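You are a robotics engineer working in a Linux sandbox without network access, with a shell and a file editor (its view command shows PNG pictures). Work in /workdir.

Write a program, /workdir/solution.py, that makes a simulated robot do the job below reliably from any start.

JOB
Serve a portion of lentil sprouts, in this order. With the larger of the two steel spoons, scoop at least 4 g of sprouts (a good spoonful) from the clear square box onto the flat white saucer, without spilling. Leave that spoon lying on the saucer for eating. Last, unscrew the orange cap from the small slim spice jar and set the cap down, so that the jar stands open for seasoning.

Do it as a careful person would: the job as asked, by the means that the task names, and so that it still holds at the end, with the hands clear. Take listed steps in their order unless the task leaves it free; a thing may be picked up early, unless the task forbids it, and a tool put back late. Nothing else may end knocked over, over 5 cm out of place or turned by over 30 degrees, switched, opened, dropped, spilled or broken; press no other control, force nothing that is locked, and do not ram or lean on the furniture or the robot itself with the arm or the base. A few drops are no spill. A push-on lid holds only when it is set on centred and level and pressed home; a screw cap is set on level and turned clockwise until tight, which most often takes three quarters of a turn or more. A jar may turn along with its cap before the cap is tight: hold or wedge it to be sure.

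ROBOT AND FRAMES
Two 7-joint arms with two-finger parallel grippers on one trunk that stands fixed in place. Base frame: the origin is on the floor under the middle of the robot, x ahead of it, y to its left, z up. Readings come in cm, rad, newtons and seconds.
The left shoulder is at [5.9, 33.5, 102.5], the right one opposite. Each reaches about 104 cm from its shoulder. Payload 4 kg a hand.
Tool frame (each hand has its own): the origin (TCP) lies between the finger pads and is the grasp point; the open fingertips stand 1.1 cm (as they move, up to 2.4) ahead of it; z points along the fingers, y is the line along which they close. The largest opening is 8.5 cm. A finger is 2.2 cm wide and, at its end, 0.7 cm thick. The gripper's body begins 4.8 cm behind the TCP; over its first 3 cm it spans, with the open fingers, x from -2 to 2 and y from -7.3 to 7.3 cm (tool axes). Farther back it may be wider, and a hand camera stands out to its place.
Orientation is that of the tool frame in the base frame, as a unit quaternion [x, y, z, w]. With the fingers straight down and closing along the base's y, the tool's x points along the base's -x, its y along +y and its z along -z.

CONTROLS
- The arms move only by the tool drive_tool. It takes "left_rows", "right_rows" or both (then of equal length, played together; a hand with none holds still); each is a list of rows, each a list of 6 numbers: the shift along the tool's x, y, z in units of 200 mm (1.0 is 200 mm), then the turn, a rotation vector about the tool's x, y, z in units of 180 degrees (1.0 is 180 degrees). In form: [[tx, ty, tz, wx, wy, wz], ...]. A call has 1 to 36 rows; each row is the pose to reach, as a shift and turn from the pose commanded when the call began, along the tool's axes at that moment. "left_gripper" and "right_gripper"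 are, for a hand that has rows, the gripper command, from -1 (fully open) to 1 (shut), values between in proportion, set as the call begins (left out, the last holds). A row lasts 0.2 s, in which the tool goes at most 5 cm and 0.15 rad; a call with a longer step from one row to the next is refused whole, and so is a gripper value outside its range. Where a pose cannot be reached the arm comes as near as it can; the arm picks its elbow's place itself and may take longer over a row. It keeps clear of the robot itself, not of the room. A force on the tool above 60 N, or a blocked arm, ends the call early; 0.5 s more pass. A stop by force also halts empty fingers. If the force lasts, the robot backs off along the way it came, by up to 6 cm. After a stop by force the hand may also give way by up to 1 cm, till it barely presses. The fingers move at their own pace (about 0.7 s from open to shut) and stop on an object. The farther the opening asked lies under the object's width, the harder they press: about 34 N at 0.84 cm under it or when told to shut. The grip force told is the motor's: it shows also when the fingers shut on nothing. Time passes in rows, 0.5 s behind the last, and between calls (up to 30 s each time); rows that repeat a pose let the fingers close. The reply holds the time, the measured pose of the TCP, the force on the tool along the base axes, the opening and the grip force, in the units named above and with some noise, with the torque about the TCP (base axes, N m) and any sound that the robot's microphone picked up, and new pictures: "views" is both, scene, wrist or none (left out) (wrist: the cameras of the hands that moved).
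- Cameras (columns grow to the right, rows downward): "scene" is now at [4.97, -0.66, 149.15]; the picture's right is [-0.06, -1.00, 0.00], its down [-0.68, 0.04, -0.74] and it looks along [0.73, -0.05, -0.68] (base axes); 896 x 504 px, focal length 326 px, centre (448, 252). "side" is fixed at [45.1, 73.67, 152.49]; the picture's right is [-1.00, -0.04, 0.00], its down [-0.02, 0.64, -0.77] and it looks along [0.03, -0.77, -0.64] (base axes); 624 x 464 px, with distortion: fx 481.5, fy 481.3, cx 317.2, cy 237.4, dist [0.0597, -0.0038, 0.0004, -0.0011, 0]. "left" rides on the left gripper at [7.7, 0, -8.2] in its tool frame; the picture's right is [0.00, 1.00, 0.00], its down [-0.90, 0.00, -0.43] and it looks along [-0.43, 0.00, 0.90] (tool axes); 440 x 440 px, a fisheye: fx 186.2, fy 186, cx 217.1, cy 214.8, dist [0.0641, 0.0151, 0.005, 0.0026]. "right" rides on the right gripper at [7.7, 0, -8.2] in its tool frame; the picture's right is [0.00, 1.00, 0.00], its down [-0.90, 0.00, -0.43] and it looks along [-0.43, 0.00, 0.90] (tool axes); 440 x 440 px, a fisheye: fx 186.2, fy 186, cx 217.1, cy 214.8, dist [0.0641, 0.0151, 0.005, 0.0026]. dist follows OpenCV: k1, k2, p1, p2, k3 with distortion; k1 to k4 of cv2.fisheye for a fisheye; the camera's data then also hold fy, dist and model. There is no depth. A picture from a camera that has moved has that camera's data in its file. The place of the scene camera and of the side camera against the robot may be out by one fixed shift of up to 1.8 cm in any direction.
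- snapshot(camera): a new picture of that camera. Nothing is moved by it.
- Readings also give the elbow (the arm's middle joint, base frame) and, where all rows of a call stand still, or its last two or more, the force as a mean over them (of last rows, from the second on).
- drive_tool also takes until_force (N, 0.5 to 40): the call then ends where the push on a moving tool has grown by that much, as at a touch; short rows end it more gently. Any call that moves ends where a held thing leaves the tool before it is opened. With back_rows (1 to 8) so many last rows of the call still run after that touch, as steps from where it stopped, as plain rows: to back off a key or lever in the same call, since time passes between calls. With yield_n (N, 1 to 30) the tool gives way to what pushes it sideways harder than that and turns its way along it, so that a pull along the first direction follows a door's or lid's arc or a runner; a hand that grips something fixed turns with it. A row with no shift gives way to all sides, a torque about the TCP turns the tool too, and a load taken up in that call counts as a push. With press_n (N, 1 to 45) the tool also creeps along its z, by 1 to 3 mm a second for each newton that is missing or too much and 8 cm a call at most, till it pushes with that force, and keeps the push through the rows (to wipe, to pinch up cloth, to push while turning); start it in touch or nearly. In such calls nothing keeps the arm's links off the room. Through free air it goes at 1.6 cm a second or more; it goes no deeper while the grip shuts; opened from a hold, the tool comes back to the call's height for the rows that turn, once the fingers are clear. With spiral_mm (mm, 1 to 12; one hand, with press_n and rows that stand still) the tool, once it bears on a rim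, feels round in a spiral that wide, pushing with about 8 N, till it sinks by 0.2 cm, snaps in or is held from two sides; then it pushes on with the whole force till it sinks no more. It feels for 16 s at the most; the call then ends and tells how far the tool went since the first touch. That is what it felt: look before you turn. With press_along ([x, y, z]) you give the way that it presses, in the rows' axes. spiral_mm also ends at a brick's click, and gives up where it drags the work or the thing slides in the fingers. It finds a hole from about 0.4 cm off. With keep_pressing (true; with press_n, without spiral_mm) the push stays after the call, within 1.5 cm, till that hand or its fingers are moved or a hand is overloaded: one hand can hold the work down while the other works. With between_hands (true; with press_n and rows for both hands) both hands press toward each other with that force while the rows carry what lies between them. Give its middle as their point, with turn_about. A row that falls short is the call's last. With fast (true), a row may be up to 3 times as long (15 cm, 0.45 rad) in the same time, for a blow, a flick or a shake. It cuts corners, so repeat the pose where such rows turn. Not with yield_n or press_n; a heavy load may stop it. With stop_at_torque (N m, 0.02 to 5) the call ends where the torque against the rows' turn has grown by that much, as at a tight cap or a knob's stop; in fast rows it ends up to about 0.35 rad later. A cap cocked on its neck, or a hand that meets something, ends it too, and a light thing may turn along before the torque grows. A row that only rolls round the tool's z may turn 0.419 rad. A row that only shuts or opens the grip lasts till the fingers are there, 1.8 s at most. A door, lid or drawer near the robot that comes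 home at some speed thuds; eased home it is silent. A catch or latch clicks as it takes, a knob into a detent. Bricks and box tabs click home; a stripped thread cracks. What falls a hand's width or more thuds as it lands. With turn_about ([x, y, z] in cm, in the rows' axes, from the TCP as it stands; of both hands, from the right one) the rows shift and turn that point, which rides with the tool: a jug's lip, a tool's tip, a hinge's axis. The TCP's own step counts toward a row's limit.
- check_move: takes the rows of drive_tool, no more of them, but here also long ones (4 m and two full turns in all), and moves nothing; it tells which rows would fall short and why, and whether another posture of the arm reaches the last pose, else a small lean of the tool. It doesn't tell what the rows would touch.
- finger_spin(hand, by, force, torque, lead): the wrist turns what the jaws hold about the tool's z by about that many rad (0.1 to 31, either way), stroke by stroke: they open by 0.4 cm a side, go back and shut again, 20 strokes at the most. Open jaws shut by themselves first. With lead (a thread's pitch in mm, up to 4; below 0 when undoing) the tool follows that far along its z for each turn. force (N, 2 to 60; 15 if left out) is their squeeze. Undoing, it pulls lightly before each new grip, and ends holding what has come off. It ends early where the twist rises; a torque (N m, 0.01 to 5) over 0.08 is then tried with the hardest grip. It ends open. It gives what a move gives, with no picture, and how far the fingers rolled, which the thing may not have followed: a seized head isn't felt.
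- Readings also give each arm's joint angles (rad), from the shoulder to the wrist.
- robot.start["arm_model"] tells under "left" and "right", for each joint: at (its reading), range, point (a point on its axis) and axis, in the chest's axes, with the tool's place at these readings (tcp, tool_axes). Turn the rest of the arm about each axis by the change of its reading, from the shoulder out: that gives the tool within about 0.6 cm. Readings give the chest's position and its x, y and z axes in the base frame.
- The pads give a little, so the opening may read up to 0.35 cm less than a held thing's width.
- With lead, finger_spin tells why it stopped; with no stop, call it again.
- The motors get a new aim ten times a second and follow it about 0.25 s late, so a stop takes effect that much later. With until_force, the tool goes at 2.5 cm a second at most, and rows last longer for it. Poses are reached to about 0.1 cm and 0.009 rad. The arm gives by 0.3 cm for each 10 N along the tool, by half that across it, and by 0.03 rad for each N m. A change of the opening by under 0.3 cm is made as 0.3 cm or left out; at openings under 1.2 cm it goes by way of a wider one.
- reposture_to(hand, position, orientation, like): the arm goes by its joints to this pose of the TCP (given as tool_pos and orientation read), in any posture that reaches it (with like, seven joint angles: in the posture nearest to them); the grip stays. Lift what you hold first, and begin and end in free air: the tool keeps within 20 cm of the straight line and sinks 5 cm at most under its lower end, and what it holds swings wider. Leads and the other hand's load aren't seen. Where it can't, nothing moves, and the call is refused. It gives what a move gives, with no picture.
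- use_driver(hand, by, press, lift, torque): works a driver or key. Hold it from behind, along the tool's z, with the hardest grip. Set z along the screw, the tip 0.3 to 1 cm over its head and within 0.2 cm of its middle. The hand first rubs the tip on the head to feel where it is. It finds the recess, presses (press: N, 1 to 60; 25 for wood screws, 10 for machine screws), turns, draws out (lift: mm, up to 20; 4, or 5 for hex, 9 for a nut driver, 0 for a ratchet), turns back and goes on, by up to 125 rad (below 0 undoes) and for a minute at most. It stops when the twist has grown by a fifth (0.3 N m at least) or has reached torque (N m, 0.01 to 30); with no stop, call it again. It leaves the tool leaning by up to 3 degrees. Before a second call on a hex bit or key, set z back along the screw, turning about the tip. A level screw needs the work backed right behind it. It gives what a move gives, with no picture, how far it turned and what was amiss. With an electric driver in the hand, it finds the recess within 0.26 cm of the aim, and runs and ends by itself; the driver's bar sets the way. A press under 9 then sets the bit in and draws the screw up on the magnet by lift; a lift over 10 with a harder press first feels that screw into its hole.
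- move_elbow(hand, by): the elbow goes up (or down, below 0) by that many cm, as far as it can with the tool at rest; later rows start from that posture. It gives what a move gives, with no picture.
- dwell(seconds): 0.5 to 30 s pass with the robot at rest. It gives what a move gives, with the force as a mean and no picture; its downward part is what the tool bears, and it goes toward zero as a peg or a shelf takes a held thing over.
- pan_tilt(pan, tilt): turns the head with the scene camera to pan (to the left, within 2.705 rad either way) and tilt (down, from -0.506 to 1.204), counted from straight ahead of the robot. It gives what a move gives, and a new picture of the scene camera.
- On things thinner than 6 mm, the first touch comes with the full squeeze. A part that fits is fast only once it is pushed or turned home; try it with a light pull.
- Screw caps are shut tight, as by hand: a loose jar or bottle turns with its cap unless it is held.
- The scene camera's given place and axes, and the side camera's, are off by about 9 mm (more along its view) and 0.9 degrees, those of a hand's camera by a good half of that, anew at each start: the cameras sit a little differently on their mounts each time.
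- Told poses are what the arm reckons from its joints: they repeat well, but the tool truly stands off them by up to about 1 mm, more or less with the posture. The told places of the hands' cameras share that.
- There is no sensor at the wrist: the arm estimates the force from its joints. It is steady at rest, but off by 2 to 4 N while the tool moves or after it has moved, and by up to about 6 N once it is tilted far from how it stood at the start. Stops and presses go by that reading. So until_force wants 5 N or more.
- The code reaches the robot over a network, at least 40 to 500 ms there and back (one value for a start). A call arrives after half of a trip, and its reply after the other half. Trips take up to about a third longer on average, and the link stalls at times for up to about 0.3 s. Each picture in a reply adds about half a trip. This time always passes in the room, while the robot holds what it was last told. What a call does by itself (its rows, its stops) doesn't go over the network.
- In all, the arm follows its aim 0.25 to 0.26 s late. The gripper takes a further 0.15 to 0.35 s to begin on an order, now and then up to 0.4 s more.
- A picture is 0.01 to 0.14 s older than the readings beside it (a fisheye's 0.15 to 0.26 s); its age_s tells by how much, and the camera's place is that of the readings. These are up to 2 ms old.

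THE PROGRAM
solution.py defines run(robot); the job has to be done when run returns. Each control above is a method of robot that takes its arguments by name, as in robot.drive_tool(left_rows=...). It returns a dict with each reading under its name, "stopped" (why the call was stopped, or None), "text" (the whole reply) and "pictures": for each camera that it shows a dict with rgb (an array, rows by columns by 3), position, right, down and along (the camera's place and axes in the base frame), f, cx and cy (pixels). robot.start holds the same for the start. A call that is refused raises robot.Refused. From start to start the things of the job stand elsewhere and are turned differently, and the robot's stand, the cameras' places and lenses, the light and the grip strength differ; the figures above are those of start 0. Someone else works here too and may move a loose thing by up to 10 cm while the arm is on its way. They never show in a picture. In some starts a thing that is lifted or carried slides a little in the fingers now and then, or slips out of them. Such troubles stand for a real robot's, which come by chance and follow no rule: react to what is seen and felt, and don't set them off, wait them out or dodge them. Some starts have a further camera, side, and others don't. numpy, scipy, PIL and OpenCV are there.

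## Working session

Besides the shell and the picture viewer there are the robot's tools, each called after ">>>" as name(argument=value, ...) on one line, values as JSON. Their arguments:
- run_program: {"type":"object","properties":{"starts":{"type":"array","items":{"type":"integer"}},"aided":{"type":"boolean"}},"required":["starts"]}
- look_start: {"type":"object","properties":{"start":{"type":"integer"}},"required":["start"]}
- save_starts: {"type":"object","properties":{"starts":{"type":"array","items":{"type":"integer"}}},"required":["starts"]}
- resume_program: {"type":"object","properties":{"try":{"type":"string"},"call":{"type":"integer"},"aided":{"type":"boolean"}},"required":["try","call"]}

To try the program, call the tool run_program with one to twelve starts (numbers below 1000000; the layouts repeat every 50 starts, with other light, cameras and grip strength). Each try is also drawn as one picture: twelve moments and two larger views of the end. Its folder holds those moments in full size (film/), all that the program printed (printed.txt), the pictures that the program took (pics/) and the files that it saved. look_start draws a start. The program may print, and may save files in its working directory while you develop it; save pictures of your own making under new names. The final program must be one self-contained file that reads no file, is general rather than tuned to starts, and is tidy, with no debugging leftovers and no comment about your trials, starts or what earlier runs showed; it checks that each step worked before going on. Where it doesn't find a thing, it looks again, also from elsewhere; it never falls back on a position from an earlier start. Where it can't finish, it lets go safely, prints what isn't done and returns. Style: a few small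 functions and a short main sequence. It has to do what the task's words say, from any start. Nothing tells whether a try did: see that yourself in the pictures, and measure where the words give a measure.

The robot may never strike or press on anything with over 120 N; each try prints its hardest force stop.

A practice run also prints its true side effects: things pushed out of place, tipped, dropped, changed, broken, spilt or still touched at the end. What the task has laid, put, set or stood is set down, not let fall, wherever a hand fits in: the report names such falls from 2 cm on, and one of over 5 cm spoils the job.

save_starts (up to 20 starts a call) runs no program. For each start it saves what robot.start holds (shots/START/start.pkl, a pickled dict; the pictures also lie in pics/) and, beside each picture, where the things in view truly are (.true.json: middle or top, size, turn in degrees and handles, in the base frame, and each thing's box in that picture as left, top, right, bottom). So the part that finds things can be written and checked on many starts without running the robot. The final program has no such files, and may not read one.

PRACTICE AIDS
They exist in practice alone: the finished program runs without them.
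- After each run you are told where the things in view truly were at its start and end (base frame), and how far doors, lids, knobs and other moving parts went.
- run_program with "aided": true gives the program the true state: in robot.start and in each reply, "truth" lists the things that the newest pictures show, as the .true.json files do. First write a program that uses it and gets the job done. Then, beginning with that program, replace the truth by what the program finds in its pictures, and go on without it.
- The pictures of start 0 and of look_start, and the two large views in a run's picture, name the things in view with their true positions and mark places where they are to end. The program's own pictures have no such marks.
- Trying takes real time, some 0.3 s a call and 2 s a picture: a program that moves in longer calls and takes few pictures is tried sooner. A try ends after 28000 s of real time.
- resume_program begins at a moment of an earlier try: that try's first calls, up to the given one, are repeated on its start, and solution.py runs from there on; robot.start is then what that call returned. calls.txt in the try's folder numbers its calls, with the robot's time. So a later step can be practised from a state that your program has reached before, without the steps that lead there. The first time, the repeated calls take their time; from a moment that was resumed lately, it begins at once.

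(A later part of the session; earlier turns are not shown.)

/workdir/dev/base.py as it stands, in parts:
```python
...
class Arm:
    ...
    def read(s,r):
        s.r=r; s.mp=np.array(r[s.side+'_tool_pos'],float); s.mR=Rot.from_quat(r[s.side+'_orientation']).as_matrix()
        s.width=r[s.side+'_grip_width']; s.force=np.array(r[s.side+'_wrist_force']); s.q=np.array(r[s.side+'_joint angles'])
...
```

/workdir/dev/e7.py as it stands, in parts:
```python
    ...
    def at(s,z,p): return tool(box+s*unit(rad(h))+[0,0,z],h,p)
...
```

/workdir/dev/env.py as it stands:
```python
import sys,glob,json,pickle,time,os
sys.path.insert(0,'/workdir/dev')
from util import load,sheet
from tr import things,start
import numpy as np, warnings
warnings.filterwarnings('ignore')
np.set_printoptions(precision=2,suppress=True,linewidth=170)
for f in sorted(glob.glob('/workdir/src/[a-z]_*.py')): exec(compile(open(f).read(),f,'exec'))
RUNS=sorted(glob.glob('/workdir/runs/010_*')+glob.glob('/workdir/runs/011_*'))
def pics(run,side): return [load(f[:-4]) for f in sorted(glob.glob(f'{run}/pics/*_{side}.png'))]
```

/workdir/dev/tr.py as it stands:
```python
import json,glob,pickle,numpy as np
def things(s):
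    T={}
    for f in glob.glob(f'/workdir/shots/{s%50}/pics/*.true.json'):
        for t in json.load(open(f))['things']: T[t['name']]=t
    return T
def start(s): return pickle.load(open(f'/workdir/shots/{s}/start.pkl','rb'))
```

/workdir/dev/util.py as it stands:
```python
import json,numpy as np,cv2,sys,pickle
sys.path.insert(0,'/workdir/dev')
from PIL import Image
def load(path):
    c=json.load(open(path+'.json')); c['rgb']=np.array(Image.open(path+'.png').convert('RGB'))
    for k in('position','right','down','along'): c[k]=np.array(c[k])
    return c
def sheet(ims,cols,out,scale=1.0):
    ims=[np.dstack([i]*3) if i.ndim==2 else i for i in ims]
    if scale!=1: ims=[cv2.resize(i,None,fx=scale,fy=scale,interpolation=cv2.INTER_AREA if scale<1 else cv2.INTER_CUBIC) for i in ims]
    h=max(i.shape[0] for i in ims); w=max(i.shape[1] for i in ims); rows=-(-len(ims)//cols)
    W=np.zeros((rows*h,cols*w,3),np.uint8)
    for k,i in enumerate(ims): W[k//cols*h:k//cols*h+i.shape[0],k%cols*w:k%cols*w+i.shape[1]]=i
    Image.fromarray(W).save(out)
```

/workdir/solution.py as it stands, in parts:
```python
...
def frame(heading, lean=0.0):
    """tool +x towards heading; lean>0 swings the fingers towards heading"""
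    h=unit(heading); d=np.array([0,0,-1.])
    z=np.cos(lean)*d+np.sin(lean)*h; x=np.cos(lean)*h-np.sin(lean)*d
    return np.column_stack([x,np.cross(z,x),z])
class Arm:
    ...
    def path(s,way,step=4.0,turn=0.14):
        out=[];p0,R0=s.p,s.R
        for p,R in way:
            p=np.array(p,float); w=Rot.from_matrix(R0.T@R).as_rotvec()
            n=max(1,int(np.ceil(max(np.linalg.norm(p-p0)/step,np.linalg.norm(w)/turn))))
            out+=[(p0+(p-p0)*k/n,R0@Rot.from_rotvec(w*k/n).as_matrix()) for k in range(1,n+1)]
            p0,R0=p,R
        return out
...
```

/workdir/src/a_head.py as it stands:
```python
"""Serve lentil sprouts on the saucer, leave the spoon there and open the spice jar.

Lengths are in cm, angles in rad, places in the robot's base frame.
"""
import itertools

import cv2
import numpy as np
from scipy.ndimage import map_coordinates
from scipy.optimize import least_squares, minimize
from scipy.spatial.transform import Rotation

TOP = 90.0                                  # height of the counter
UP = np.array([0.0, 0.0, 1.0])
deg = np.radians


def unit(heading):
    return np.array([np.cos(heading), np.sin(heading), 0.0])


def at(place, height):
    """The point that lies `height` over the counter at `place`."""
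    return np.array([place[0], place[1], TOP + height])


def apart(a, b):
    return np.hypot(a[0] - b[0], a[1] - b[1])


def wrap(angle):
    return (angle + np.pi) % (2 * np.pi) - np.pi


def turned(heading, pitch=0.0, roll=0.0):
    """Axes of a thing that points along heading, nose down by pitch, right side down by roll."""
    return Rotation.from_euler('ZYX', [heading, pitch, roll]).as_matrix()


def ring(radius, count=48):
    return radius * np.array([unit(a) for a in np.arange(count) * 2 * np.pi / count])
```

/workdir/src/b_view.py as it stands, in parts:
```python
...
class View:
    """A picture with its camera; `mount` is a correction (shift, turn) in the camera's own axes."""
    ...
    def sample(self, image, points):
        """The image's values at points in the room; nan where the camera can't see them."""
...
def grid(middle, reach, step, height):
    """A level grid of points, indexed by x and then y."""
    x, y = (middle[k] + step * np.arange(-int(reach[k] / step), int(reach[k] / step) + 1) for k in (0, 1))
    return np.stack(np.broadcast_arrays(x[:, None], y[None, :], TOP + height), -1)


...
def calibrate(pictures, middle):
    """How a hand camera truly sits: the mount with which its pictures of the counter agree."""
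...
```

View /tmp/a.png

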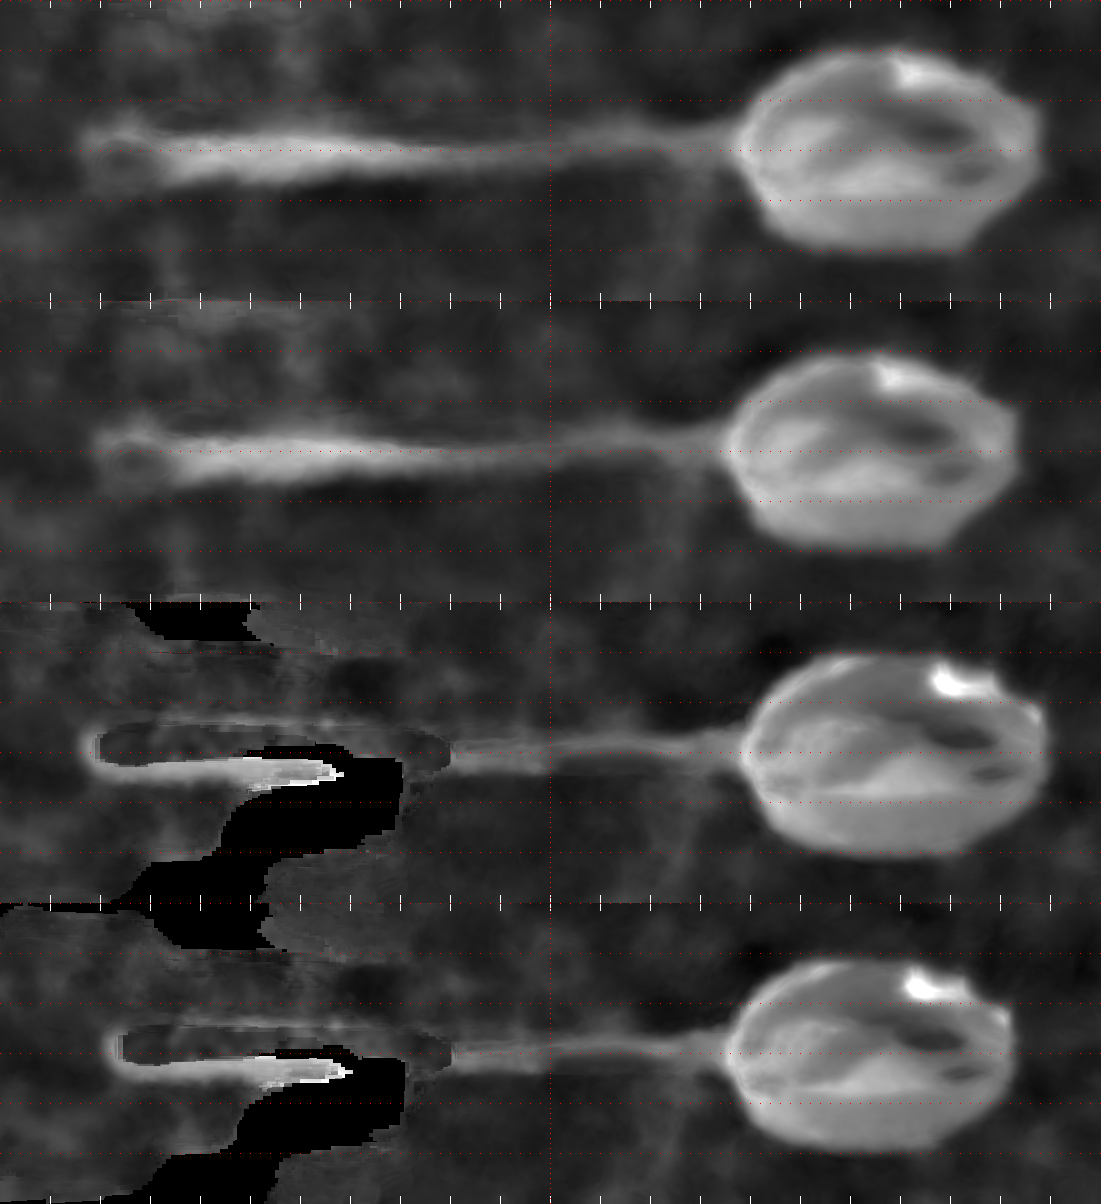

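```bash
cd /workdir && cat > src/c_find.py <<'EOF'
# ---------------------------------------------------------------- finding things

def spoon_outline(eye):
    """Edge points and outward normals of the large spoon; the origin lies under its bowl's middle."""
    around = ring(1.0, 28)[np.r_[17:28, 0:12]]
    along = np.linspace(-15.2, -4.0, 12)
    half = np.interp(along, [-16, -11.5, -6.5], [0.6, 0.55, 0.35])
    height = np.interp(along, [-16, -9.2, -4.5], [0.3, 0.9, 1.6])
    left, bowl_normals = np.c_[along, half, height], around * [1.95, 2.95, 0]
    points = np.vstack([left, around * [2.95, 1.95, 0] + 1.3 * UP, left[::-1] * [1, -1, 1]])
    bowl_normals /= np.linalg.norm(bowl_normals, axis=1, keepdims=True)
    return points, np.vstack([[[0, 1, 0]] * 12, bowl_normals, [[0, -1, 0]] * 12])


def drum_outline(radius, low, high):
    """The outline of an upright cylinder as an eye sees it."""
    def outline(eye):
        normals = ring(1.0)
        facing = normals @ eye > radius
        return radius * normals + np.where(facing, low, high)[:, None] * UP, normals
    return outline


class Shape:
    """What a thing looks like: its outline, and the tint in which it stands out from the counter."""

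    def __init__(self, name, outline, tint, height, gap, fine_gap, need, turns=1):
        self.name, self.outline, self.tint, self.height = name, outline, tint, height
        self.gap, self.fine_gap, self.need, self.turns = gap, fine_gap, need, turns


SPOON = Shape('spoon', spoon_outline, lambda v: np.clip(v.warm / 0.1, -0.5, 1.2), 1.0, 0.55, 0.25, 0.2, 72)
BOX = Shape('box', drum_outline(7.2, 1.0, 3.0), lambda v: np.clip(v.warm / 0.35, 0, 1), 2.5, 2.0, 1.2, 0.4)
SAUCER = Shape('saucer', drum_outline(7.5, 1.8, 1.8),
               lambda v: np.clip((v.pale - 1) / 0.4, 0, 1), 1.8, 1.0, 0.3, 0.4)
CAP = Shape('cap', drum_outline(1.95, 8.5, 10.3), lambda v: np.clip(v.red / 0.6, 0, 1.5), 9.4, 0.7, 0.15, 0.3)


def contrast(view, tint, points, normals, gap):
    """By how much the tint is stronger just inside each edge point than just outside it."""
    return view.sample(tint, points - gap * normals) - view.sample(tint, points + gap * normals)


def climb(merit, guess, span, rounds):
    """The best parameters near a guess, by trying an ever finer grid of them."""
    steps = np.array(list(itertools.product(*[np.linspace(-s, s, 5) if s else [0] for s in span])))
    for k in range(rounds):
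        tries = guess + steps / 2 ** k
        guess = tries[np.argmax(merit(tries, k))]
    return guess


def rating(contrasts):
    """How well an outline is borne out: every stretch of it counts, the weak ones most."""
    if np.isnan(contrasts).mean() > 0.45:
        return 0.0
    stretches = [np.nanmean(part) for part in np.array_split(contrasts, 8) if not np.isnan(part).all()]
    return float(np.mean(sorted(stretches)[:5]))


def fit(view, shape, guess, loose_height=0.0):
    """Refine a pose (x, y, z, heading) of a shape; returns it with its rating."""
    tint = shape.tint(view)
    points, normals = shape.outline(view.place - guess[:3])
    pivot = points.mean(0) * [1, 1, 0]

    def contrasts(poses, gap):
        axes = Rotation.from_rotvec(poses[:, 3:] * UP).as_matrix().transpose(0, 2, 1)
        return contrast(view, tint, poses[:, None, :3] + (points - pivot) @ axes, normals @ axes, gap)

    def merit(poses, k):
        return np.nansum(contrasts(poses, max(shape.gap / 1.5 ** k, shape.fine_gap)), 1)

    pose = guess + np.r_[turned(guess[3]) @ pivot, 0]
    pose = climb(merit, pose, [1.2 * shape.gap] * 2 + [loose_height, 0.07 * (shape.turns > 1)], 6)
    rated = rating(contrasts(pose[None], (shape.gap + shape.fine_gap) / 2)[0])
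    return pose - np.r_[turned(pose[3]) @ pivot, 0], rated


def likely_poses(view, shape, middle, reach, count=6):
    """Poses where the shape's outline roughly matches a top view of the picture."""
    step = shape.gap / 2
    points, normals = shape.outline(1000 * UP)
    size = int(np.ceil(np.linalg.norm(points, axis=1).max() / step)) + 4
    places = grid(middle, np.add(reach, size * step), step, shape.height)
    top_view = cv2.GaussianBlur(np.nan_to_num(view.sample(shape.tint(view), places)), (0, 0), 0.7)
    headings, matches = np.arange(shape.turns) * 2 * np.pi / shape.turns, []
    for heading in headings:
        worst = np.inf
        for part in np.array_split(np.arange(len(points)), 4):
            kernel = np.zeros((2 * size + 1, 2 * size + 1), np.float32)
            for sign in (1, -1):
                cells = np.rint((points - sign * shape.gap * normals)[part] @ turned(heading).T / step).astype(int)
                np.add.at(kernel, (cells[:, 0] + size, cells[:, 1] + size), sign / len(part))
            worst = np.minimum(worst, cv2.filter2D(top_view, -1, kernel))
        matches.append(worst[size:-size, size:-size])
    best, which, places = np.max(matches, 0), np.argmax(matches, 0), places[size:-size, size:-size]
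    for _ in range(count):
        cell = np.unravel_index(best.argmax(), best.shape)
        yield np.r_[at(places[cell], 0), headings[which[cell]]]
        best[np.linalg.norm(places - places[cell], axis=2) < 2.0] = -np.inf


def find(view, shape, middle, reach):
    """The pose of a thing that stands on the counter within reach of a place, or None."""
    pose, rated = max((fit(view, shape, guess) for guess in likely_poses(view, shape, middle, reach)),
                      key=lambda found: found[1])
    return pose, rated


EOF
cd dev && cat > t_scene.py <<'EOF'
from env import *
names={'spoon':SPOON,'sprout box':BOX,'saucer':SAUCER,'spice jar':CAP}
def err(name,T,pose):
    c=np.array(T[name]['centre']); 
    if name=='spoon':
        y=deg(T[name]['yaw']); return apart(pose[:2]-6.5*unit(pose[3])[:2],c), np.degrees(wrap(pose[3]-y))
    return apart(pose,c),0
if __name__=='__main__':
  for s in range(int(sys.argv[1]),int(sys.argv[2])):
    v=View(start(s)['pictures']['scene']); T=things(s); out=f'{s:2d}'; t=time.time()
    vis={t_['name'] for t_ in json.load(open(f'/workdir/shots/{s}/pics/000_scene.true.json'))['things']}
    for n,sh in names.items():
        pose,r=find(v,sh,(60,0),(30,55)); e,a=err(n,T,pose)
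        out+=f' | {n[:6]:6s}{" " if n in vis else "H"} {e:5.1f} {a:4.0f} r{r:.2f}{"!" if e>3.5 else " "}'
    print(out,round(time.time()-t,1))
EOF
(python3 t_scene.py 0 20 > /tmp/o1 & python3 t_scene.py 20 40 > /tmp/o2; wait; cat /tmp/o1 /tmp/o2)
```

```text
 0 | spoon     1.7    0 r0.73  | sprout    4.3    0 r0.78! | saucer    2.1    0 r0.66  | spice     1.4    0 r0.41  2.1
 1 | spoon     1.4    1 r0.69  | sprout    1.7    0 r0.80  | saucer    1.6    0 r0.81  | spice     1.1    0 r0.58  2.0
 2 | spoon     1.6   -0 r0.68  | sprout    3.3    0 r0.86  | saucer    1.3    0 r0.82  | spice     1.9    0 r0.40  2.0
 3 | spoon     2.6    1 r0.67  | sprout    4.0    0 r0.83! | saucer    2.2    0 r0.73  | spice     3.2    0 r0.33  2.1
 4 | spoon     0.8    2 r0.75  | sprout    2.1    0 r0.82  | saucer    0.5    0 r0.84  | spice     3.3    0 r0.40  2.0
 5 | spoon    74.1  106 r0.39! | sprout    3.5    0 r0.74! | saucer    1.2    0 r0.53  | spice     0.2    0 r0.49  2.0
 6 | spoon     2.2    0 r0.66  | sprout    4.0    0 r0.75! | saucer    1.8    0 r0.87  | spice    86.2    0 r0.45! 2.0
 7 | spoon     0.6    1 r0.86  | sprout    2.4    0 r0.80  | saucer    0.7    0 r0.83  | spice     3.8    0 r0.60! 2.1
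 8 | spoon     1.3   -0 r0.73  | sprout    1.9    0 r0.85  | saucer    1.3    0 r0.69  | spice     3.2    0 r0.46  2.0
 9 | spoon     1.6   -1 r0.79  | sprout    3.9    0 r0.80! | saucer    1.9    0 r0.86  | spice     3.5    0 r0.41  2.0
10 | spoon     0.8    2 r0.20  | sprout    1.1    0 r0.75  | saucer    2.2    0 r0.77  | spice     3.1    0 r0.40  2.0
11 | spoon     1.2   -0 r0.54  | sprout    2.2    0 r0.66  | saucer    1.2    0 r0.85  | spice     4.1    0 r0.43! 2.0
12 | spoon     2.1    2 r0.87  | sprout    2.9    0 r0.85  | saucer    1.7    0 r0.83  | spice    56.6    0 r1.07! 2.1
13 | spoon     2.4    0 r0.71  | sprout    0.8    0 r0.89  | saucer    1.9    0 r0.48  | spice     3.4    0 r0.48  2.1
14 | spoon     2.3    0 r0.42  | sprout    2.9    0 r0.77  | saucer    1.0    0 r0.89  | spice     2.5    0 r0.40  2.0
15 | spoon     3.5    3 r0.72  | sprout    3.4    0 r0.85  | saucer    3.8    0 r0.86! | spice     5.9    0 r0.51! 2.2
16 | spoon     2.3    1 r0.50  | sprout    2.2    0 r0.81  | saucer    1.3    0 r0.84  | spice     3.3    0 r0.52  2.1
17 | spoon     3.4   -1 r0.51  | sprout    1.0    0 r0.86  | saucer    2.1    0 r0.83  | spice    66.0    0 r0.85! 2.1
18 | spoon     3.7   -0 r0.65! | sprout    0.9    0 r0.71  | saucer    1.8    0 r0.81  | spice     6.8    0 r0.36! 2.1
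19 | spoon     0.1    2 r0.64  | sprout    1.6    0 r0.80  | saucer    1.2    0 r0.77  | spice     4.3    0 r0.46! 2.1
20 | spoon     1.6   -1 r0.66  | sprout    2.1    0 r0.77  | saucer    2.5    0 r0.80  | spice     3.2    0 r0.19  2.2
21 | spoon     1.7    1 r0.79  | sprout    0.8    0 r0.70  | saucer    2.6    0 r0.58  | spice    67.3    0 r0.41! 2.0
22 | spoon     1.9    2 r0.79  | sprout    2.9    0 r0.67  | saucer    1.0    0 r0.83  | spice     3.2    0 r0.49  2.0
23 | spoon     2.7    0 r0.55  | sprout    4.3    0 r0.74! | saucer    2.0    0 r0.90  | spice     2.8    0 r0.43  2.0
24 | spoon     2.6    1 r0.84  | sprout    1.4    0 r0.84  | saucer    2.7    0 r0.79  | spice     1.9    0 r0.48  2.0
25 | spoon     1.3    0 r0.93  | sprout    1.9    0 r0.76  | saucer    1.6    0 r0.70  | spice     2.2    0 r0.33  2.0
26 | spoon     2.1    4 r0.39  | sprout    0.6    0 r0.84  | saucer    1.6    0 r0.79  | spice     6.2    0 r0.44! 2.0
27 | spoon     2.3   -1 r0.49  | sprout    4.4    0 r0.72! | saucer    3.1    0 r0.79  | spice     2.6    0 r0.37  2.0
28 | spoon     2.8   -1 r0.67  | sprout    1.5    0 r0.81  | saucer    2.3    0 r0.88  | spice     2.2    0 r0.42  2.0
29 | spoon     0.1    0 r0.34  | sprout    2.2    0 r0.86  | saucer    1.1    0 r0.82  | spice     3.1    0 r0.58  2.0
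30 | spoon     1.2    1 r0.52  | sprout    1.9    0 r0.78  | saucer    1.2    0 r0.88  | spice     4.3    0 r0.49! 1.9
31 | spoon     2.7    1 r0.80  | sprout    1.0    0 r0.89  | saucer    2.8    0 r0.73  | spice     6.9    0 r0.51! 2.0
32 | spoon     1.4    0 r0.79  | sprout    2.6    0 r0.62  | saucer    1.4    0 r0.77  | spice     0.9    0 r0.42  2.0
33 | spoon     1.1    1 r0.79  | sprout    2.0    0 r0.86  | saucer    0.8    0 r0.85  | spice     3.6    0 r0.48! 2.0
34 | spoon     1.3   -0 r0.43  | sprout    2.9    0 r0.83  | saucer    1.0    0 r0.88  | spice     1.1    0 r0.38  2.0
35 | spoon     1.2   -1 r0.81  | sprout    2.9    0 r0.87  | saucer    1.6    0 r0.78  | spice     1.6    0 r0.49  2.0
36 | spoon     1.3   -0 r0.66  | sprout    1.1    0 r0.88  | saucer    0.9    0 r0.81  | spice     1.2    0 r0.41  2.0
37 | spoon     1.8    0 r0.71  | sprout    0.5    0 r0.79  | saucer    1.6    0 r0.81  | spice     5.7    0 r0.41! 2.0
38 | spoon     1.3    1 r0.88  | sprout    1.2    0 r0.82  | saucer    1.5    0 r0.87  | spice    65.4    0 r0.78! 2.0
39 | spoon     2.4    1 r0.84  | sprout    2.7    0 r0.82  | saucer    2.4    0 r0.76  | spice     2.1    0 r0.20  2.2
```

```bash
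cd /workdir && python3 - <<'EOF'
s=open('src/c_find.py').read()
s=s.replace("""CAP = Shape('cap', drum_outline(1.95, 8.5, 10.3), lambda v: np.clip(v.red / 0.6, 0, 1.5), 9.4, 0.7, 0.15, 0.3)
""","""CAP = Shape('cap', drum_outline(1.95, 8.5, 10.3), orange, 9.4, 0.7, 0.15, 0.3)
""")
s=s.replace("""class Shape:""","""def orange(view):
    \"\"\"Strong on the cap's top and the spice, strongest on the cap's ribbed side.\"\"\"
    hue = np.minimum(view.red, view.warm - view.red / 2)
    return np.clip((hue - 0.05) / 0.25, 0, 1) + np.clip((hue - 0.5) / 0.6, 0, 0.5)


class Shape:""")
open('src/c_find.py','w').write(s)
EOF
cd dev && cat > t_jar.py <<'EOF'
from t_scene import *
out=[]
for s in range(40):
    v=View(start(s)['pictures']['scene']); T=things(s)
    pose,r=find(v,CAP,(60,0),(30,55)); e,a=err('spice jar',T,pose); out.append(f'{s}:{e:.1f}/{r:.2f}')
print(*out)
M=pickle.load(open('/tmp/mounts.pkl','rb')); T=things(0)
for run in RUNS:
    P=pics(run,'right'); o=run[-8:]
    for k,n,sh in ((1,'spoon',SPOON),(2,'spoon',SPOON),(5,'sprout box',BOX),(8,'saucer',SAUCER),(10,'saucer',SAUCER),(-9,'spice jar',CAP),(-8,'spice jar',CAP),(-7,'spice jar',CAP)):
        if k>2 and len(P)>21: k+=len(P)-21
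        v=View(P[k],M[run]); c=np.array(T[n]['centre']); pose,r=find(v,sh,c,(14,14)); 
        d=pose[:2]-c[:2]-(6.5*unit(pose[3])[:2] if n=='spoon' else 0)
        o+=f'|{d[0]:5.1f}{d[1]:5.1f}'+(f'{err(n,T,pose)[1]:3.0f}' if n=='spoon' else '')+f' {r:.2f}'
    print(o)
EOF
python3 t_jar.py
```

```text
0:2.9/0.65 1:1.3/0.72 2:2.1/0.53 3:3.1/0.60 4:0.9/0.69 5:4.2/0.72 6:2.7/0.49 7:3.9/0.68 8:1.5/0.66 9:2.9/0.70 10:3.0/0.54 11:4.4/0.62 12:1.9/0.70 13:3.5/0.71 14:2.4/0.66 15:4.0/0.72 16:1.6/0.66 17:5.9/0.57 18:3.1/0.48 19:0.9/0.67 20:2.1/0.10 21:4.1/0.54 22:1.5/0.66 23:2.4/0.49 24:2.1/0.70 25:2.1/0.59 26:6.4/0.61 27:3.7/0.47 28:2.3/0.70 29:3.2/0.68 30:1.0/0.63 31:7.1/0.71 32:0.9/0.71 33:1.1/0.73 34:0.8/0.34 35:1.4/0.72 36:1.3/0.68 37:1.8/0.67 38:1.0/0.37 39:17.1/0.08
0_start0| -0.2 -0.0  1 0.96| -0.2  0.1  1 0.98| -0.2 -0.5 0.65| -0.0  0.2 0.75| -0.0 -0.2 0.67|-11.8 14.9 0.00|  0.3  0.5 0.83|  0.2  0.4 0.70
_start50| -0.1 -0.0  0 0.83| -0.1  0.1  0 0.88| -0.7  0.4 0.69| -0.1  0.1 0.82| -0.1 -0.1 0.64|-11.0 14.2 0.00|  0.1  0.3 0.79|  0.1  0.4 0.79
start100|  0.0  0.2 -1 0.77|  0.0  0.1  0 0.82|  1.3  0.4 0.32|  0.1  0.0 0.54|  0.1 -0.0 0.67|-11.2 14.6 0.00|  0.1  0.3 0.80|  0.2  0.4 0.83
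start150|  0.0  0.1 -0 0.87| -0.0  0.1 -0 0.87|  0.5  0.6 0.43|  0.0 -0.1 0.55| -0.0 -0.1 0.67|-10.5 10.9 0.00|  0.1  0.1 0.80|  0.3  0.3 0.66
start200| -0.0 -0.0 -1 0.72| -0.0 -0.0 -0 0.84| -0.0  0.2 0.55| -0.1 -0.2 0.55| -0.2 -0.3 0.58| -9.9 10.2 0.14| -0.1 -0.3 0.70| -0.0 -0.0 0.54
start250| -0.1  0.2 -1 0.73| -0.9 -5.2 -6 0.86|  1.3  0.2 0.32| -0.1 -0.1 0.55| -0.1 -0.1 0.66|-11.0 14.0 0.00|  0.1  0.0 0.77|  0.1  0.1 0.83
start300| -0.2  0.2 -1 0.76| -0.2  0.0 -0 0.88|  1.2  0.3 0.32| -0.6 -0.2 0.60| -0.1 -0.2 0.64|-10.2 10.6 0.18| -0.1 -0.2 0.78|  0.1  0.1 0.76
start350| -0.2  0.1 -1 0.71| -3.4 -5.4  3 0.62|  0.7  0.2 0.54|  0.1 -0.2 0.71| -0.2 -0.3 0.87| -9.5 12.0 0.00|  0.0 -0.0 0.80| -0.0  0.0 0.62
start400| -0.1  0.2 -1 0.62| -0.1 -0.0 -0 0.71|  1.3  0.1 0.29| -0.1 -0.1 0.57| -0.2 -0.0 0.63|-11.9 14.4 0.00| -0.1 -0.1 0.78|  0.2  0.1 0.59
start450| -0.1  0.2 -1 0.74| -0.1  0.1  0 0.91|  1.3  0.3 0.31| -0.0  0.1 0.56|  0.1 -0.3 0.70|-11.2 14.2 0.00| -0.0  0.1 0.79|  0.0  0.2 0.77
```

```bash
cd /workdir
python3 - <<'EOF'
s=open('src/a_head.py').read()
s=s.replace("import itertools\n","import itertools\nfrom collections import namedtuple\n").replace("least_squares, minimize","least_squares").replace("import map_coordinates","import distance_transform_edt, map_coordinates")
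s=s.replace('''def unit(heading):''','''class Trouble(Exception):
    """A step has not worked."""


class Pose(namedtuple('Pose', 'place axes')):
    """A frame: its origin, and its axes as columns."""

    def moved(self, by):
        return Pose(self.place + by, self.axes)

    def __matmul__(self, inner):
        return Pose(self.place + self.axes @ inner.place, self.axes @ inner.axes)

    def inverse(self):
        return Pose(-self.axes.T @ self.place, self.axes.T)

    def carry(self, points):
        return self.place + points @ self.axes.T

    @property
    def heading(self):
        return np.arctan2(self.axes[1, 0], self.axes[0, 0])


def unit(heading):''')
s=s.replace('''def ring(''','''def hand(heading, lean=0.0):
    """Tool axes with the camera on the side of heading and the fingers leaning that way from straight down."""
    return turned(heading, -lean, np.pi)


def ring(''')
open('src/a_head.py','w').write(s)
EOF
cat > src/c_find.py <<'EOF'
# ---------------------------------------------------------------- finding things

def spoon_outline(eye):
    """Edge points and outward normals of the large spoon; its origin lies under the middle of the bowl."""
    around = ring(1.0, 28)[np.r_[11:-1:-1, 27:16:-1]]
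    along = np.linspace(-15.2, -4.0, 12)
    half = np.interp(along, [-16, -11.5, -6.5], [0.6, 0.55, 0.35])
    height = np.interp(along, [-16, -9.2, -4.5], [0.3, 0.9, 1.6])
    left, outward = np.c_[along, half, height], around * [1.95, 2.95, 0]
    points = np.vstack([left, around * [2.95, 1.95, 0] + 1.3 * UP, left[::-1] * [1, -1, 1]])
    outward /= np.linalg.norm(outward, axis=1, keepdims=True)
    return points, np.vstack([[[0, 1, 0]] * 12, outward, [[0, -1, 0]] * 12])


def upright_outline(radius, low, high, half_side=0.0):
    """The outline of an upright cylinder, or of a square with round corners, as an eye sees it."""
    def outline(eye):
        normals = ring(1.0)
        rim = radius * normals + half_side * np.clip(4 * normals, -1, 1)
        facing = ((eye - rim) * normals).sum(1) > 0
        return rim + np.where(facing, low, high)[:, None] * UP, normals
    return outline


def steel(view):
    return np.clip(view.warm / 0.1, -0.5, 1.2)


def sprouts(view):
    return np.clip((view.warm - 0.08) / 0.2, 0, 1)


def china(view):
    return np.clip((view.pale - 1) / 0.4, 0, 1)


def orange(view):
    """Strong on the cap's top and on the spice, strongest on the cap's ribbed side."""
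    hue = np.minimum(view.red, view.warm - view.red / 2)
    return np.clip((hue - 0.05) / 0.25, 0, 1) + np.clip((hue - 0.5) / 0.6, 0, 0.5)


# How a thing looks: its outline, the tint in which it stands out, the height of its outline, how far
# to each side of the edge the tint is compared at first and at last, its headings, the least rating.
Shape = namedtuple('Shape', 'name outline tint height gap fine_gap headings need')
SPOON = Shape('spoon', spoon_outline, steel, 1.0, 0.55, 0.25, tuple(deg(range(0, 360, 5))), 0.4)
BOX = Shape('sprout box', upright_outline(5.0, 1.5, 3.0, 2.8), sprouts, 2.5, 1.6, 0.6, tuple(deg(range(0, 90, 15))), 0.4)
SAUCER = Shape('saucer', upright_outline(7.5, 1.8, 1.8), china, 1.8, 1.0, 0.3, (0.0,), 0.4)
JAR = Shape('spice jar', upright_outline(1.95, 8.5, 10.3), orange, 9.4, 0.7, 0.15, (0.0,), 0.35)


def contrast(view, tint, points, normals, gap):
    """By how much the tint is stronger just inside each edge point than just outside it."""
    return view.sample(tint, points - gap * normals) - view.sample(tint, points + gap * normals)


def rating(contrasts):
    """How well an outline is borne out, judged by its weaker stretches."""
    if np.isnan(contrasts).mean() > 0.45:
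        return 0.0
    stretches = [np.nanmean(part) for part in np.array_split(contrasts, 8) if not np.isnan(part).all()]
    return float(np.mean(sorted(stretches)[:5]))


def fit(view, shape, guess, freedom=None):
    """The pose near a guess that suits the picture best, and its rating.

    `freedom` bounds the search: three shifts and three turns in the thing's own axes.
    """
    if freedom is None:
        freedom = [1.2 * shape.gap, 1.2 * shape.gap, 0, 0, 0, 0.1 * (len(shape.headings) > 1)]
    tint, pose = shape.tint(view), guess
    points, normals = shape.outline(guess.inverse().carry(view.place))
    pivot = points.mean(0)
    steps = np.array(list(itertools.product(*[np.linspace(-s, s, 5) if s else [0] for s in freedom])))
    for k in range(6):
        shifts, turns = steps[:, :3] / 2 ** k, Rotation.from_rotvec(steps[:, 3:] / 2 ** k).as_matrix()
        places, axes = pose.carry(shifts + pivot - turns @ pivot), pose.axes @ turns
        turning = axes.transpose(0, 2, 1)
        gap = max(shape.gap / 1.5 ** k, shape.fine_gap)
        best = np.nansum(contrast(view, tint, places[:, None] + points @ turning, normals @ turning, gap), 1).argmax()
        pose = Pose(places[best], axes[best])
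    gap = (shape.gap + shape.fine_gap) / 2
    return pose, rating(contrast(view, tint, pose.carry(points), normals @ pose.axes.T, gap))


def likely_poses(view, shape, middle, reach, count=6):
    """Poses at which every quarter of the shape's outline roughly matches a top view of the picture."""
    step = shape.gap / 2
    points, normals = shape.outline(np.zeros(3))
    size = int(np.linalg.norm(points[:, :2], axis=1).max() / step) + 5
    places = grid(middle, np.add(reach, size * step), step, shape.height)
    top_view = cv2.GaussianBlur(np.nan_to_num(view.sample(shape.tint(view), places)), (0, 0), 0.7)
    matches = []
    for heading in shape.headings:
        quarters = []
        for part in np.array_split(np.arange(len(points)), 4):
            kernel = np.zeros((2 * size + 1, 2 * size + 1), np.float32)
            for sign in (1, -1):
                cells = np.rint((points - sign * shape.gap * normals)[part] @ turned(heading).T / step).astype(int)
                np.add.at(kernel, (cells[:, 0] + size, cells[:, 1] + size), sign / len(part))
            quarters.append(cv2.filter2D(top_view, -1, kernel)[size:-size, size:-size])
        matches.append(np.sort(quarters, 0)[:3].mean(0))
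    best, which, places = np.max(matches, 0), np.argmax(matches, 0), places[size:-size, size:-size]
    for _ in range(count):
        cell = np.unravel_index(best.argmax(), best.shape)
        yield Pose(at(places[cell], 0), turned(shape.headings[which[cell]]))
        best[np.linalg.norm(places - places[cell], axis=2) < 2.0] = -np.inf


def find(views, shape, middle, reach):
    """The pose of a thing on the counter within reach of a place, from the view that shows it best; or None."""
    fits = [fit(view, shape, guess) for view in views for guess in likely_poses(view, shape, middle, reach)]
    pose, rated = max(fits, key=lambda found: found[1])
    return pose if rated >= shape.need else None


def bare_counter(views, step=0.2):
    """Where the counter is bare, which is where two views agree on its pattern: the grid and a mask."""
    points = grid(WORK_MIDDLE, WORK_REACH, step, 0.0)
    tops = [view.sample(view.light, points).astype(np.float32) for view in views]
    tops = [top - cv2.GaussianBlur(np.nan_to_num(top, nan=1.0), (0, 0), 4) for top in tops]
    bare = np.zeros(points.shape[:2], bool)
    for a, b in itertools.combinations(tops, 2):
        both, first, second = (cv2.GaussianBlur(product, (0, 0), 3) for product in (a * b, a * a, b * b))
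        bare |= both > 0.6 * np.sqrt(first * second) + 0.0005
    return points, bare


EOF
cat > src/d_arm.py <<'EOF'
# ---------------------------------------------------------------- arms

def hand_points(opening):
    """Points that fill the hand and wrist, in the tool frame."""
    blocks = [(-1.1, 1.1, opening / 2 + 1.2, -1, 2.3), (-1.8, 1.8, opening / 2 + 3.2, -4, -2.5),
              (-2, 2, 6 + 0.15 * opening, -9, -5.5), (-5.4, 9.8, 3, -14, -8.5),
              (-4, 7.7, 4.6, -19, -13), (-4.2, 4.2, 4.2, -36, -19)]
    return np.array([point for back, front, side, rear, tip in blocks for point in itertools.product(
        *[np.linspace(a, b, int((b - a) / 2.5) + 2) for a, b in ((back, front), (-side, side), (rear, tip))])])


class Arm:
    """One arm. Its aim is kept as place, tilt and heading, so that turns never wind the wrist past its stop."""

    def __init__(self, robot, side):
        self.robot, self.side = robot, side
        self.sign = 1 if side == 'left' else -1
        self.shoulder = np.array([5.9, 33.5 * self.sign, 102.5])
        self.mount = np.zeros(6)
        self.least_width = 0.0              # below this opening, what the hand holds is gone
        self.rest = None                    # a pose at which what it holds can be let go
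        measured = self.read(robot.start)
        wrist_roll = robot.start[side + '_joint angles'][6]
        self.aim = self.numbers(measured, self.outward(measured.place) - self.sign * wrist_roll)

    def read(self, reply):
        self.width = reply[self.side + '_grip_width']
        return Pose(np.array(reply[self.side + '_tool_pos'], float),
                    Rotation.from_quat(reply[self.side + '_orientation']).as_matrix())

    def outward(self, place):
        return np.arctan2(place[1] - self.shoulder[1], place[0] - self.shoulder[0])

    @staticmethod
    def numbers(pose, near_heading):
        fingers = pose.axes[:, 2]
        tilt = np.cross(fingers, UP) / np.sinc(np.arccos(np.clip(-fingers[2], -1, 1)) / np.pi)
        heading = Pose(pose.place, Rotation.from_rotvec(-tilt).as_matrix() @ pose.axes).heading
        return np.r_[pose.place, tilt[:2], near_heading + wrap(heading - near_heading)]

    @staticmethod
    def pose_of(numbers):
        return Pose(numbers[:3], Rotation.from_rotvec([*numbers[3:5], 0]).as_matrix() @ hand(numbers[5]))

    @property
    def pose(self):
        return self.pose_of(self.aim)

    def route(self, poses, step, turn):
        aims = [self.aim]
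        for pose in poses:
            change = self.numbers(pose, self.outward(pose.place)) - aims[-1]
            swing = np.linalg.norm(change[3:5]) + abs(change[5])
            count = int(max(np.linalg.norm(change[:3]) / step, swing / turn)) + 1
            aims += list(aims[-1] + np.arange(1, count + 1)[:, None] / count * change)
        return aims[1:]

    def rows(self, aims):
        back = self.pose.inverse()
        steps = [back @ self.pose_of(aim) for aim in aims]
        return {self.side + '_rows': [np.r_[step.place / 20, Rotation.from_matrix(step.axes).as_rotvec() / np.pi].tolist()
                                      for step in steps]}

    def at_ease(self, pose):
        """Whether, with the elbow up, a pose lies within the arm's reach and the wrist's stops."""
        fingers = pose.axes[:, 2]
        wrist = pose.place - 31 * fingers - self.shoulder
        span = np.linalg.norm(wrist)
        if not 30 < span < 72.3:
            return False
        side = np.cross(UP, wrist) / np.hypot(*wrist[:2])
        along = (42 ** 2 - 31.4 ** 2 + span ** 2) / (2 * span)
        elbow = (along * wrist + np.sqrt(42 ** 2 - along ** 2) * np.cross(wrist, side)) / span
        forearm = (wrist - elbow) / 31.4
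        hinge = np.cross(fingers, forearm)
        roll = np.arctan2(hinge @ pose.axes[:, 0], hinge @ pose.axes[:, 1])
        return np.arccos(forearm @ fingers) < 2.0 and abs(roll) < 2.8

    def reaches(self, poses):
        """Whether the robot finds that the arm can pass through the poses from where it is."""
        try:
            return 'fall short' not in self.robot.check_move(**self.rows(self.route(poses, 40, 1.2)))['text']
        except self.robot.Refused:
            return False

    def go(self, *poses, step=4.0, turn=0.14, opening=None, touch=None):
        """Move through the poses. With `touch` (N) the move may end early at a touch; returns whether it did."""
        aims = self.route(poses, step, turn)
        aims.append(aims[-1])
        extra = {} if touch is None else {'until_force': touch}
        if opening is not None:
            extra[self.side + '_gripper'] = 1 - 2 * opening / 8.5
        for first in range(0, len(aims), 36):
            part = aims[first:first + 36]
            reply = self.robot.drive_tool(**self.rows(part), **extra)
            measured = self.read(reply)
            short = reply['stopped'] or np.linalg.norm(measured.place - part[-1][:3]) > 1.0 or 'out of reach' in reply['text']
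            self.aim = self.numbers(measured, self.aim[5] / 2 + part[-1][5] / 2) if short else part[-1]
            if self.width < self.least_width:
                raise Trouble(f'the {self.side} hand has lost what it held')
            if short and touch is None:
                raise Trouble(f'the {self.side} hand was stopped: {reply["stopped"] or "out of reach"}')
            if short:
                return True
        return False

    def shift(self, by, **how):
        return self.go(self.pose.moved(by), **how)

    def grip(self, least, most):
        """Shut the fingers, and make sure that something of the right width is between them."""
        self.go(self.pose, self.pose, opening=0.0)
        if not least < self.width < most:
            raise Trouble(f'the {self.side} hand has shut to {self.width} cm')
        self.least_width, self.rest = self.width - 0.5, self.pose

    def release(self, opening):
        self.least_width, self.rest = 0.0, None
        self.go(self.pose, self.pose, opening=opening)

    def rise(self, height):
        self.shift(max(TOP + height - self.aim[2], 0) * UP)

    def park(self):
        self.rise(16)
        self.go(Pose(at((30, 50 * self.sign), 24), hand(-0.9 * self.sign)))

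    def view(self):
        return View(self.robot.snapshot(camera=self.side)['pictures'][self.side], self.mount)


EOF
cat > src/e_room.py <<'EOF'
# ---------------------------------------------------------------- what stands where

# What the hands keep clear of: half the straight side, corner radius and height.
BULK = {BOX: (3.3, 5.6, 6.7), SAUCER: (0, 7.5, 2.0), JAR: (0, 2.3, 10.4)}


class Kitchen:
    """The robot and what it knows of the things on the counter."""

    def __init__(self, robot):
        self.robot = robot
        self.left, self.right = Arm(robot, 'left'), Arm(robot, 'right')
        self.where = {}
        self.served = 0.0

    def survey(self):
        """Calibrate the hand cameras, map the bare counter and find the four things."""
        self.left.park()
        self.right.park()
        scene = self.scene()
        views = self.sweep(self.left)
        self.left.park()
        views += self.sweep(self.right)
        self.ground, self.bare = bare_counter(views)
        for shape in (BOX, SAUCER, JAR, SPOON):
            rough = find([scene], shape, WORK_MIDDLE, WORK_REACH)
            self.where[shape] = rough and (find(views, shape, rough.place, (9, 9)) or rough)
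        for shape in [shape for shape, pose in self.where.items() if pose is None]:
            self.search(shape)

    def scene(self):
        return View(self.robot.snapshot(camera='scene')['pictures']['scene'])

    def sweep(self, arm):
        """Views of the arm's half of the counter from three sides; they calibrate its camera."""
        pictures = []
        for x, y, heading, lean in ((50, 42, -1.4, 0.3), (39, 24, 0.0, 0.4), (52, 10, 1.0, 0.0)):
            arm.go(Pose(at((x, y * arm.sign), 21), hand(heading * arm.sign, lean)), opening=8.5)
            self.robot.dwell(seconds=0.5)
            pictures.append(arm.view().picture)
        mount, matches = calibrate(pictures, (56, 25 * arm.sign))
        if matches > 25:
            arm.mount = mount
        return [View(picture, arm.mount) for picture in pictures]

    def other_views(self):
        """Views from ever other places."""
        yield [self.scene()]
        idle = [arm for arm in (self.right, self.left) if arm.rest is None]
        for arm in idle:
            arm.park()
        for pan in (0.0, -0.45, 0.45):
            yield [View(self.robot.pan_tilt(pan=pan, tilt=0.8)['pictures']['scene'])]
        self.robot.pan_tilt(pan=0.0, tilt=0.8)
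        for arm in idle if len(idle) == 2 else ():
            views = self.sweep(arm)
            arm.park()
            yield views

    def search(self, shape):
        for views in self.other_views():
            pose = find(views, shape, WORK_MIDDLE, WORK_REACH)
            if pose:
                self.where[shape] = pose
                return
        raise Trouble(f'the {shape.name} is not to be seen')

    def look(self, arm, shape):
        """Find a thing again with a hand's camera; returns how far off it is from where it was expected."""
        before, view = self.where[shape], arm.view()
        pose, rated = fit(view, shape, before)
        if rated < shape.need + 0.2:
            pose = find([view], shape, before.place, (14, 14))
        if pose is None:
            return np.inf
        self.where[shape] = pose
        ends = np.array([[0, 0, 0], [-15 * (shape is SPOON), 0, 0]])
        return np.linalg.norm(pose.carry(ends) - before.carry(ends), axis=1).max()

    def room(self, points, but=None):
        """The least distance from points to the things that stand on the counter."""
        least = np.inf
        for shape, (half_side, radius, height) in BULK.items():
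            if shape is not but:
                local = self.where[shape].inverse().carry(points)
                beside = np.linalg.norm(np.maximum(np.abs(local[:, :2]) - half_side, 0), axis=1) - radius
                least = min(least, np.maximum(beside, local[:, 2] - height).min())
        return least

    def free_ground(self, vacated=None):
        """A function that tells how much bare counter lies around places."""
        bare = self.bare.copy()
        for point in () if vacated is None else vacated:
            bare |= np.linalg.norm((self.ground - point)[..., :2], axis=2) < 3
        corner, step = self.ground[0, 0], self.ground[1, 0, 0] - self.ground[0, 0, 0]
        distance = distance_transform_edt(bare) * step
        return lambda places: map_coordinates(distance, ((places - corner) / step).T[:2], order=0)

    def approach(self, arm, shape, plan, opening=None, slack=1.5):
        """Close in on a thing, looking at it at every stage, and plan anew when it stands elsewhere.

        plan() gives the stages as tool poses, and anything else that it has chosen; that is returned.
        """
        for _ in range(6):
            stages, chosen = plan()
            planned = self.where[shape]
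            for k, stage in enumerate(stages):
                nudge = self.where[shape] @ planned.inverse() if shape is SPOON else None
                arm.go(nudge @ stage if nudge else stage.moved(self.where[shape].place - planned.place),
                       step=2.0 if k or arm.rest else 4.0, opening=opening)
                off = self.look(arm, shape)
                if off > (slack if k + 1 < len(stages) else slack / 2):
                    break
            else:
                return chosen
            arm.shift(max(stages[0].place[2] - arm.aim[2], 0) * UP, step=2.0)
            if np.isinf(off) and np.isinf(self.look(arm, shape)):
                arm.shift(6 * UP, step=2.0)
                if np.isinf(self.look(arm, shape)):
                    self.search(shape)
        raise Trouble(f'the hand does not get to the {shape.name}')


EOF
python3 - <<'EOF'
s=open('/workdir/src/a_head.py').read()
s=s.replace("UP = np","WORK_MIDDLE, WORK_REACH = (60, 0), (32, 58)  # the part of it that is searched\nUP = np")
s=s.replace("TOP = 90.0                                  #","TOP = 90.0                                   #")
open('/workdir/src/a_head.py','w').write(s)
EOF
cd dev && cat > t_scene.py <<'EOF'
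from env import *
names={'spoon':SPOON,'sprout box':BOX,'saucer':SAUCER,'spice jar':JAR}
def findr(views,shape,middle,reach):
    return max([fit(v,shape,g) for v in views for g in likely_poses(v,shape,middle,reach)],key=lambda f:f[1])
def err(name,T,pose):
    c=np.array(T[name]['centre']); y=deg(T[name]['yaw'])
    if name=='spoon': return (pose.carry(np.array([-6.5,0,0]))-c)[:2], np.degrees(wrap(pose.heading-y))
    return (pose.place-c)[:2],np.degrees(wrap(4*(pose.heading-y))/4) if name=='sprout box' else 0
if __name__=='__main__':
  M=pickle.load(open('/tmp/mounts.pkl','rb')); T=things(0)
  for run in RUNS:
    P=pics(run,'right'); o=run[-8:]
    for k,n in ((1,'spoon'),(1,'sprout box'),(5,'sprout box'),(6,'sprout box'),(7,'sprout box'),(8,'saucer'),(-8,'spice jar')):
        if k>2 and len(P)>21: k+=len(P)-21
        v=View(P[k],M[run]); pose,r=findr([v],names[n],T[n]['centre'],(14,14)); d,a=err(n,T,pose)
        o+=f'|{d[0]:5.1f}{d[1]:5.1f}{a:4.0f} {r:.2f}'
    print(o)
  print(hand(0.3,0.5).round(2)); sys.path.insert(0,'.'); import base; print(base.frame(0.3,0.5).round(2))
EOF
python3 t_scene.py
```

```text
0_start0| -0.2 -0.0   1 0.95|  0.7  2.2   4 0.59| -0.1  0.3   7 0.94| -0.1  0.3   5 0.73|  1.8 -6.0 -36 0.54| -0.0  0.2   0 0.75|  0.3  0.5   0 0.83
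_start50| -0.1 -0.0   0 0.82| -0.1  0.3   4 0.68| -0.1  0.1   9 0.97|  0.2 -0.0  22 0.76|  1.7 -4.9  12 0.55| -0.1  0.1   0 0.82|  0.1  0.3   0 0.79
start100|  0.0  0.2  -1 0.78| -0.4  0.4  12 0.69|  0.1  0.1   5 0.96|  0.2  0.4   6 0.93|  0.3  0.4  11 0.73|  0.1  0.0   0 0.54|  0.1  0.3   0 0.81
start150|  0.0  0.1  -0 0.89| -0.0  0.7   3 0.61| -0.0  0.1   2 0.82|  0.1  0.2   7 0.95|  0.1  0.2  11 0.69|  0.0 -0.1   0 0.55|  0.1  0.1   0 0.80
start200| -0.0  0.0  -1 0.73| -0.2  0.2   5 0.63| -0.0 -0.0  -5 0.98|  0.0 -0.0   7 0.93|  0.4 -0.0  19 0.67| -0.1 -0.2   0 0.55| -0.1 -0.3   0 0.70
start250| -0.1  0.2  -1 0.74| -0.2  0.4  -5 0.54| -0.0  0.1   9 0.98|  0.0  0.2  11 0.98|  0.1  0.2  13 0.79| -0.1 -0.1   0 0.55|  0.1  0.0   0 0.77
start300| -0.2  0.2  -1 0.78| -0.6 -0.1 -24 0.74| -0.3  0.1  -3 0.96| -0.2  0.1   4 0.93| -0.1  0.2   3 0.76| -0.2 -0.1   0 0.55| -0.1 -0.2   0 0.79
start350| -0.2  0.1  -1 0.73| -0.9 -0.3 -41 0.61| -0.1 -0.0 -12 0.99| -0.1 -0.0 -18 0.96| -0.0  0.1 -19 0.84|  0.1 -0.2   0 0.71|  0.0 -0.0   0 0.80
start400| -0.1  0.2  -1 0.64| -0.3  0.2   7 0.67| -0.1 -0.0   0 0.88| -0.3  0.1  15 0.96| -0.1  0.1   6 0.74| -0.1 -0.1   0 0.57| -0.2 -0.1   0 0.78
start450| -0.1  0.2  -1 0.75| -0.5  0.6  13 0.72|  0.0  0.2 -12 0.99|  0.1  0.3   9 0.95|  0.4  0.2  19 0.74| -0.0  0.1   0 0.56| -0.0  0.1   0 0.79
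[[ 0.84  0.3   0.46]
 [ 0.26 -0.96  0.14]
 [ 0.48  0.   -0.88]]
[[ 0.84  0.3   0.46]
 [ 0.26 -0.96  0.14]
 [ 0.48  0.   -0.88]]
```

```bash
cd /workdir/dev && cat > t_box.py <<'EOF'
from t_scene import *
M=pickle.load(open('/tmp/mounts.pkl','rb')); T=things(0)
def g(x,lo,hi): return np.clip((np.nan_to_num(x,nan=lo)-lo)/(hi-lo)*255,0,255).astype(np.uint8)
ims=[]
for z,f in ((3,lambda v:sprouts(v)),(6.6,lambda v:(v.pale-0.7))):
  for k in (5,1):
    acc=[]
    for run in RUNS:
        P=pics(run,'right'); kk=k+(len(P)-21 if k>2 else 0)
        v=View(P[kk],M[run]); acc.append(v.sample(f(v),grid((56,3.1),(11,11),0.06,z)[::-1,::-1]))
    im=np.dstack([g(np.nanmean(acc,0),0,1)]*3); n=len(im)
    for c in range(-10,11): im[n//2-2:n//2+2,int(n//2+c/0.06)]=(255,0,0); im[int(n//2+c/0.06),n//2-2:n//2+2]=(255,0,0); q=int(n//2+c/0.06*.7071); im[q-1:q+1,q-1:q+1]=(0,255,0);im[q-1:q+1,n-q-1:n-q+1]=(0,255,0)
    ims.append(im)
sheet(ims,4,'/tmp/a.png',1.0)
EOF
python3 t_box.py
```

```text
(no output)
```

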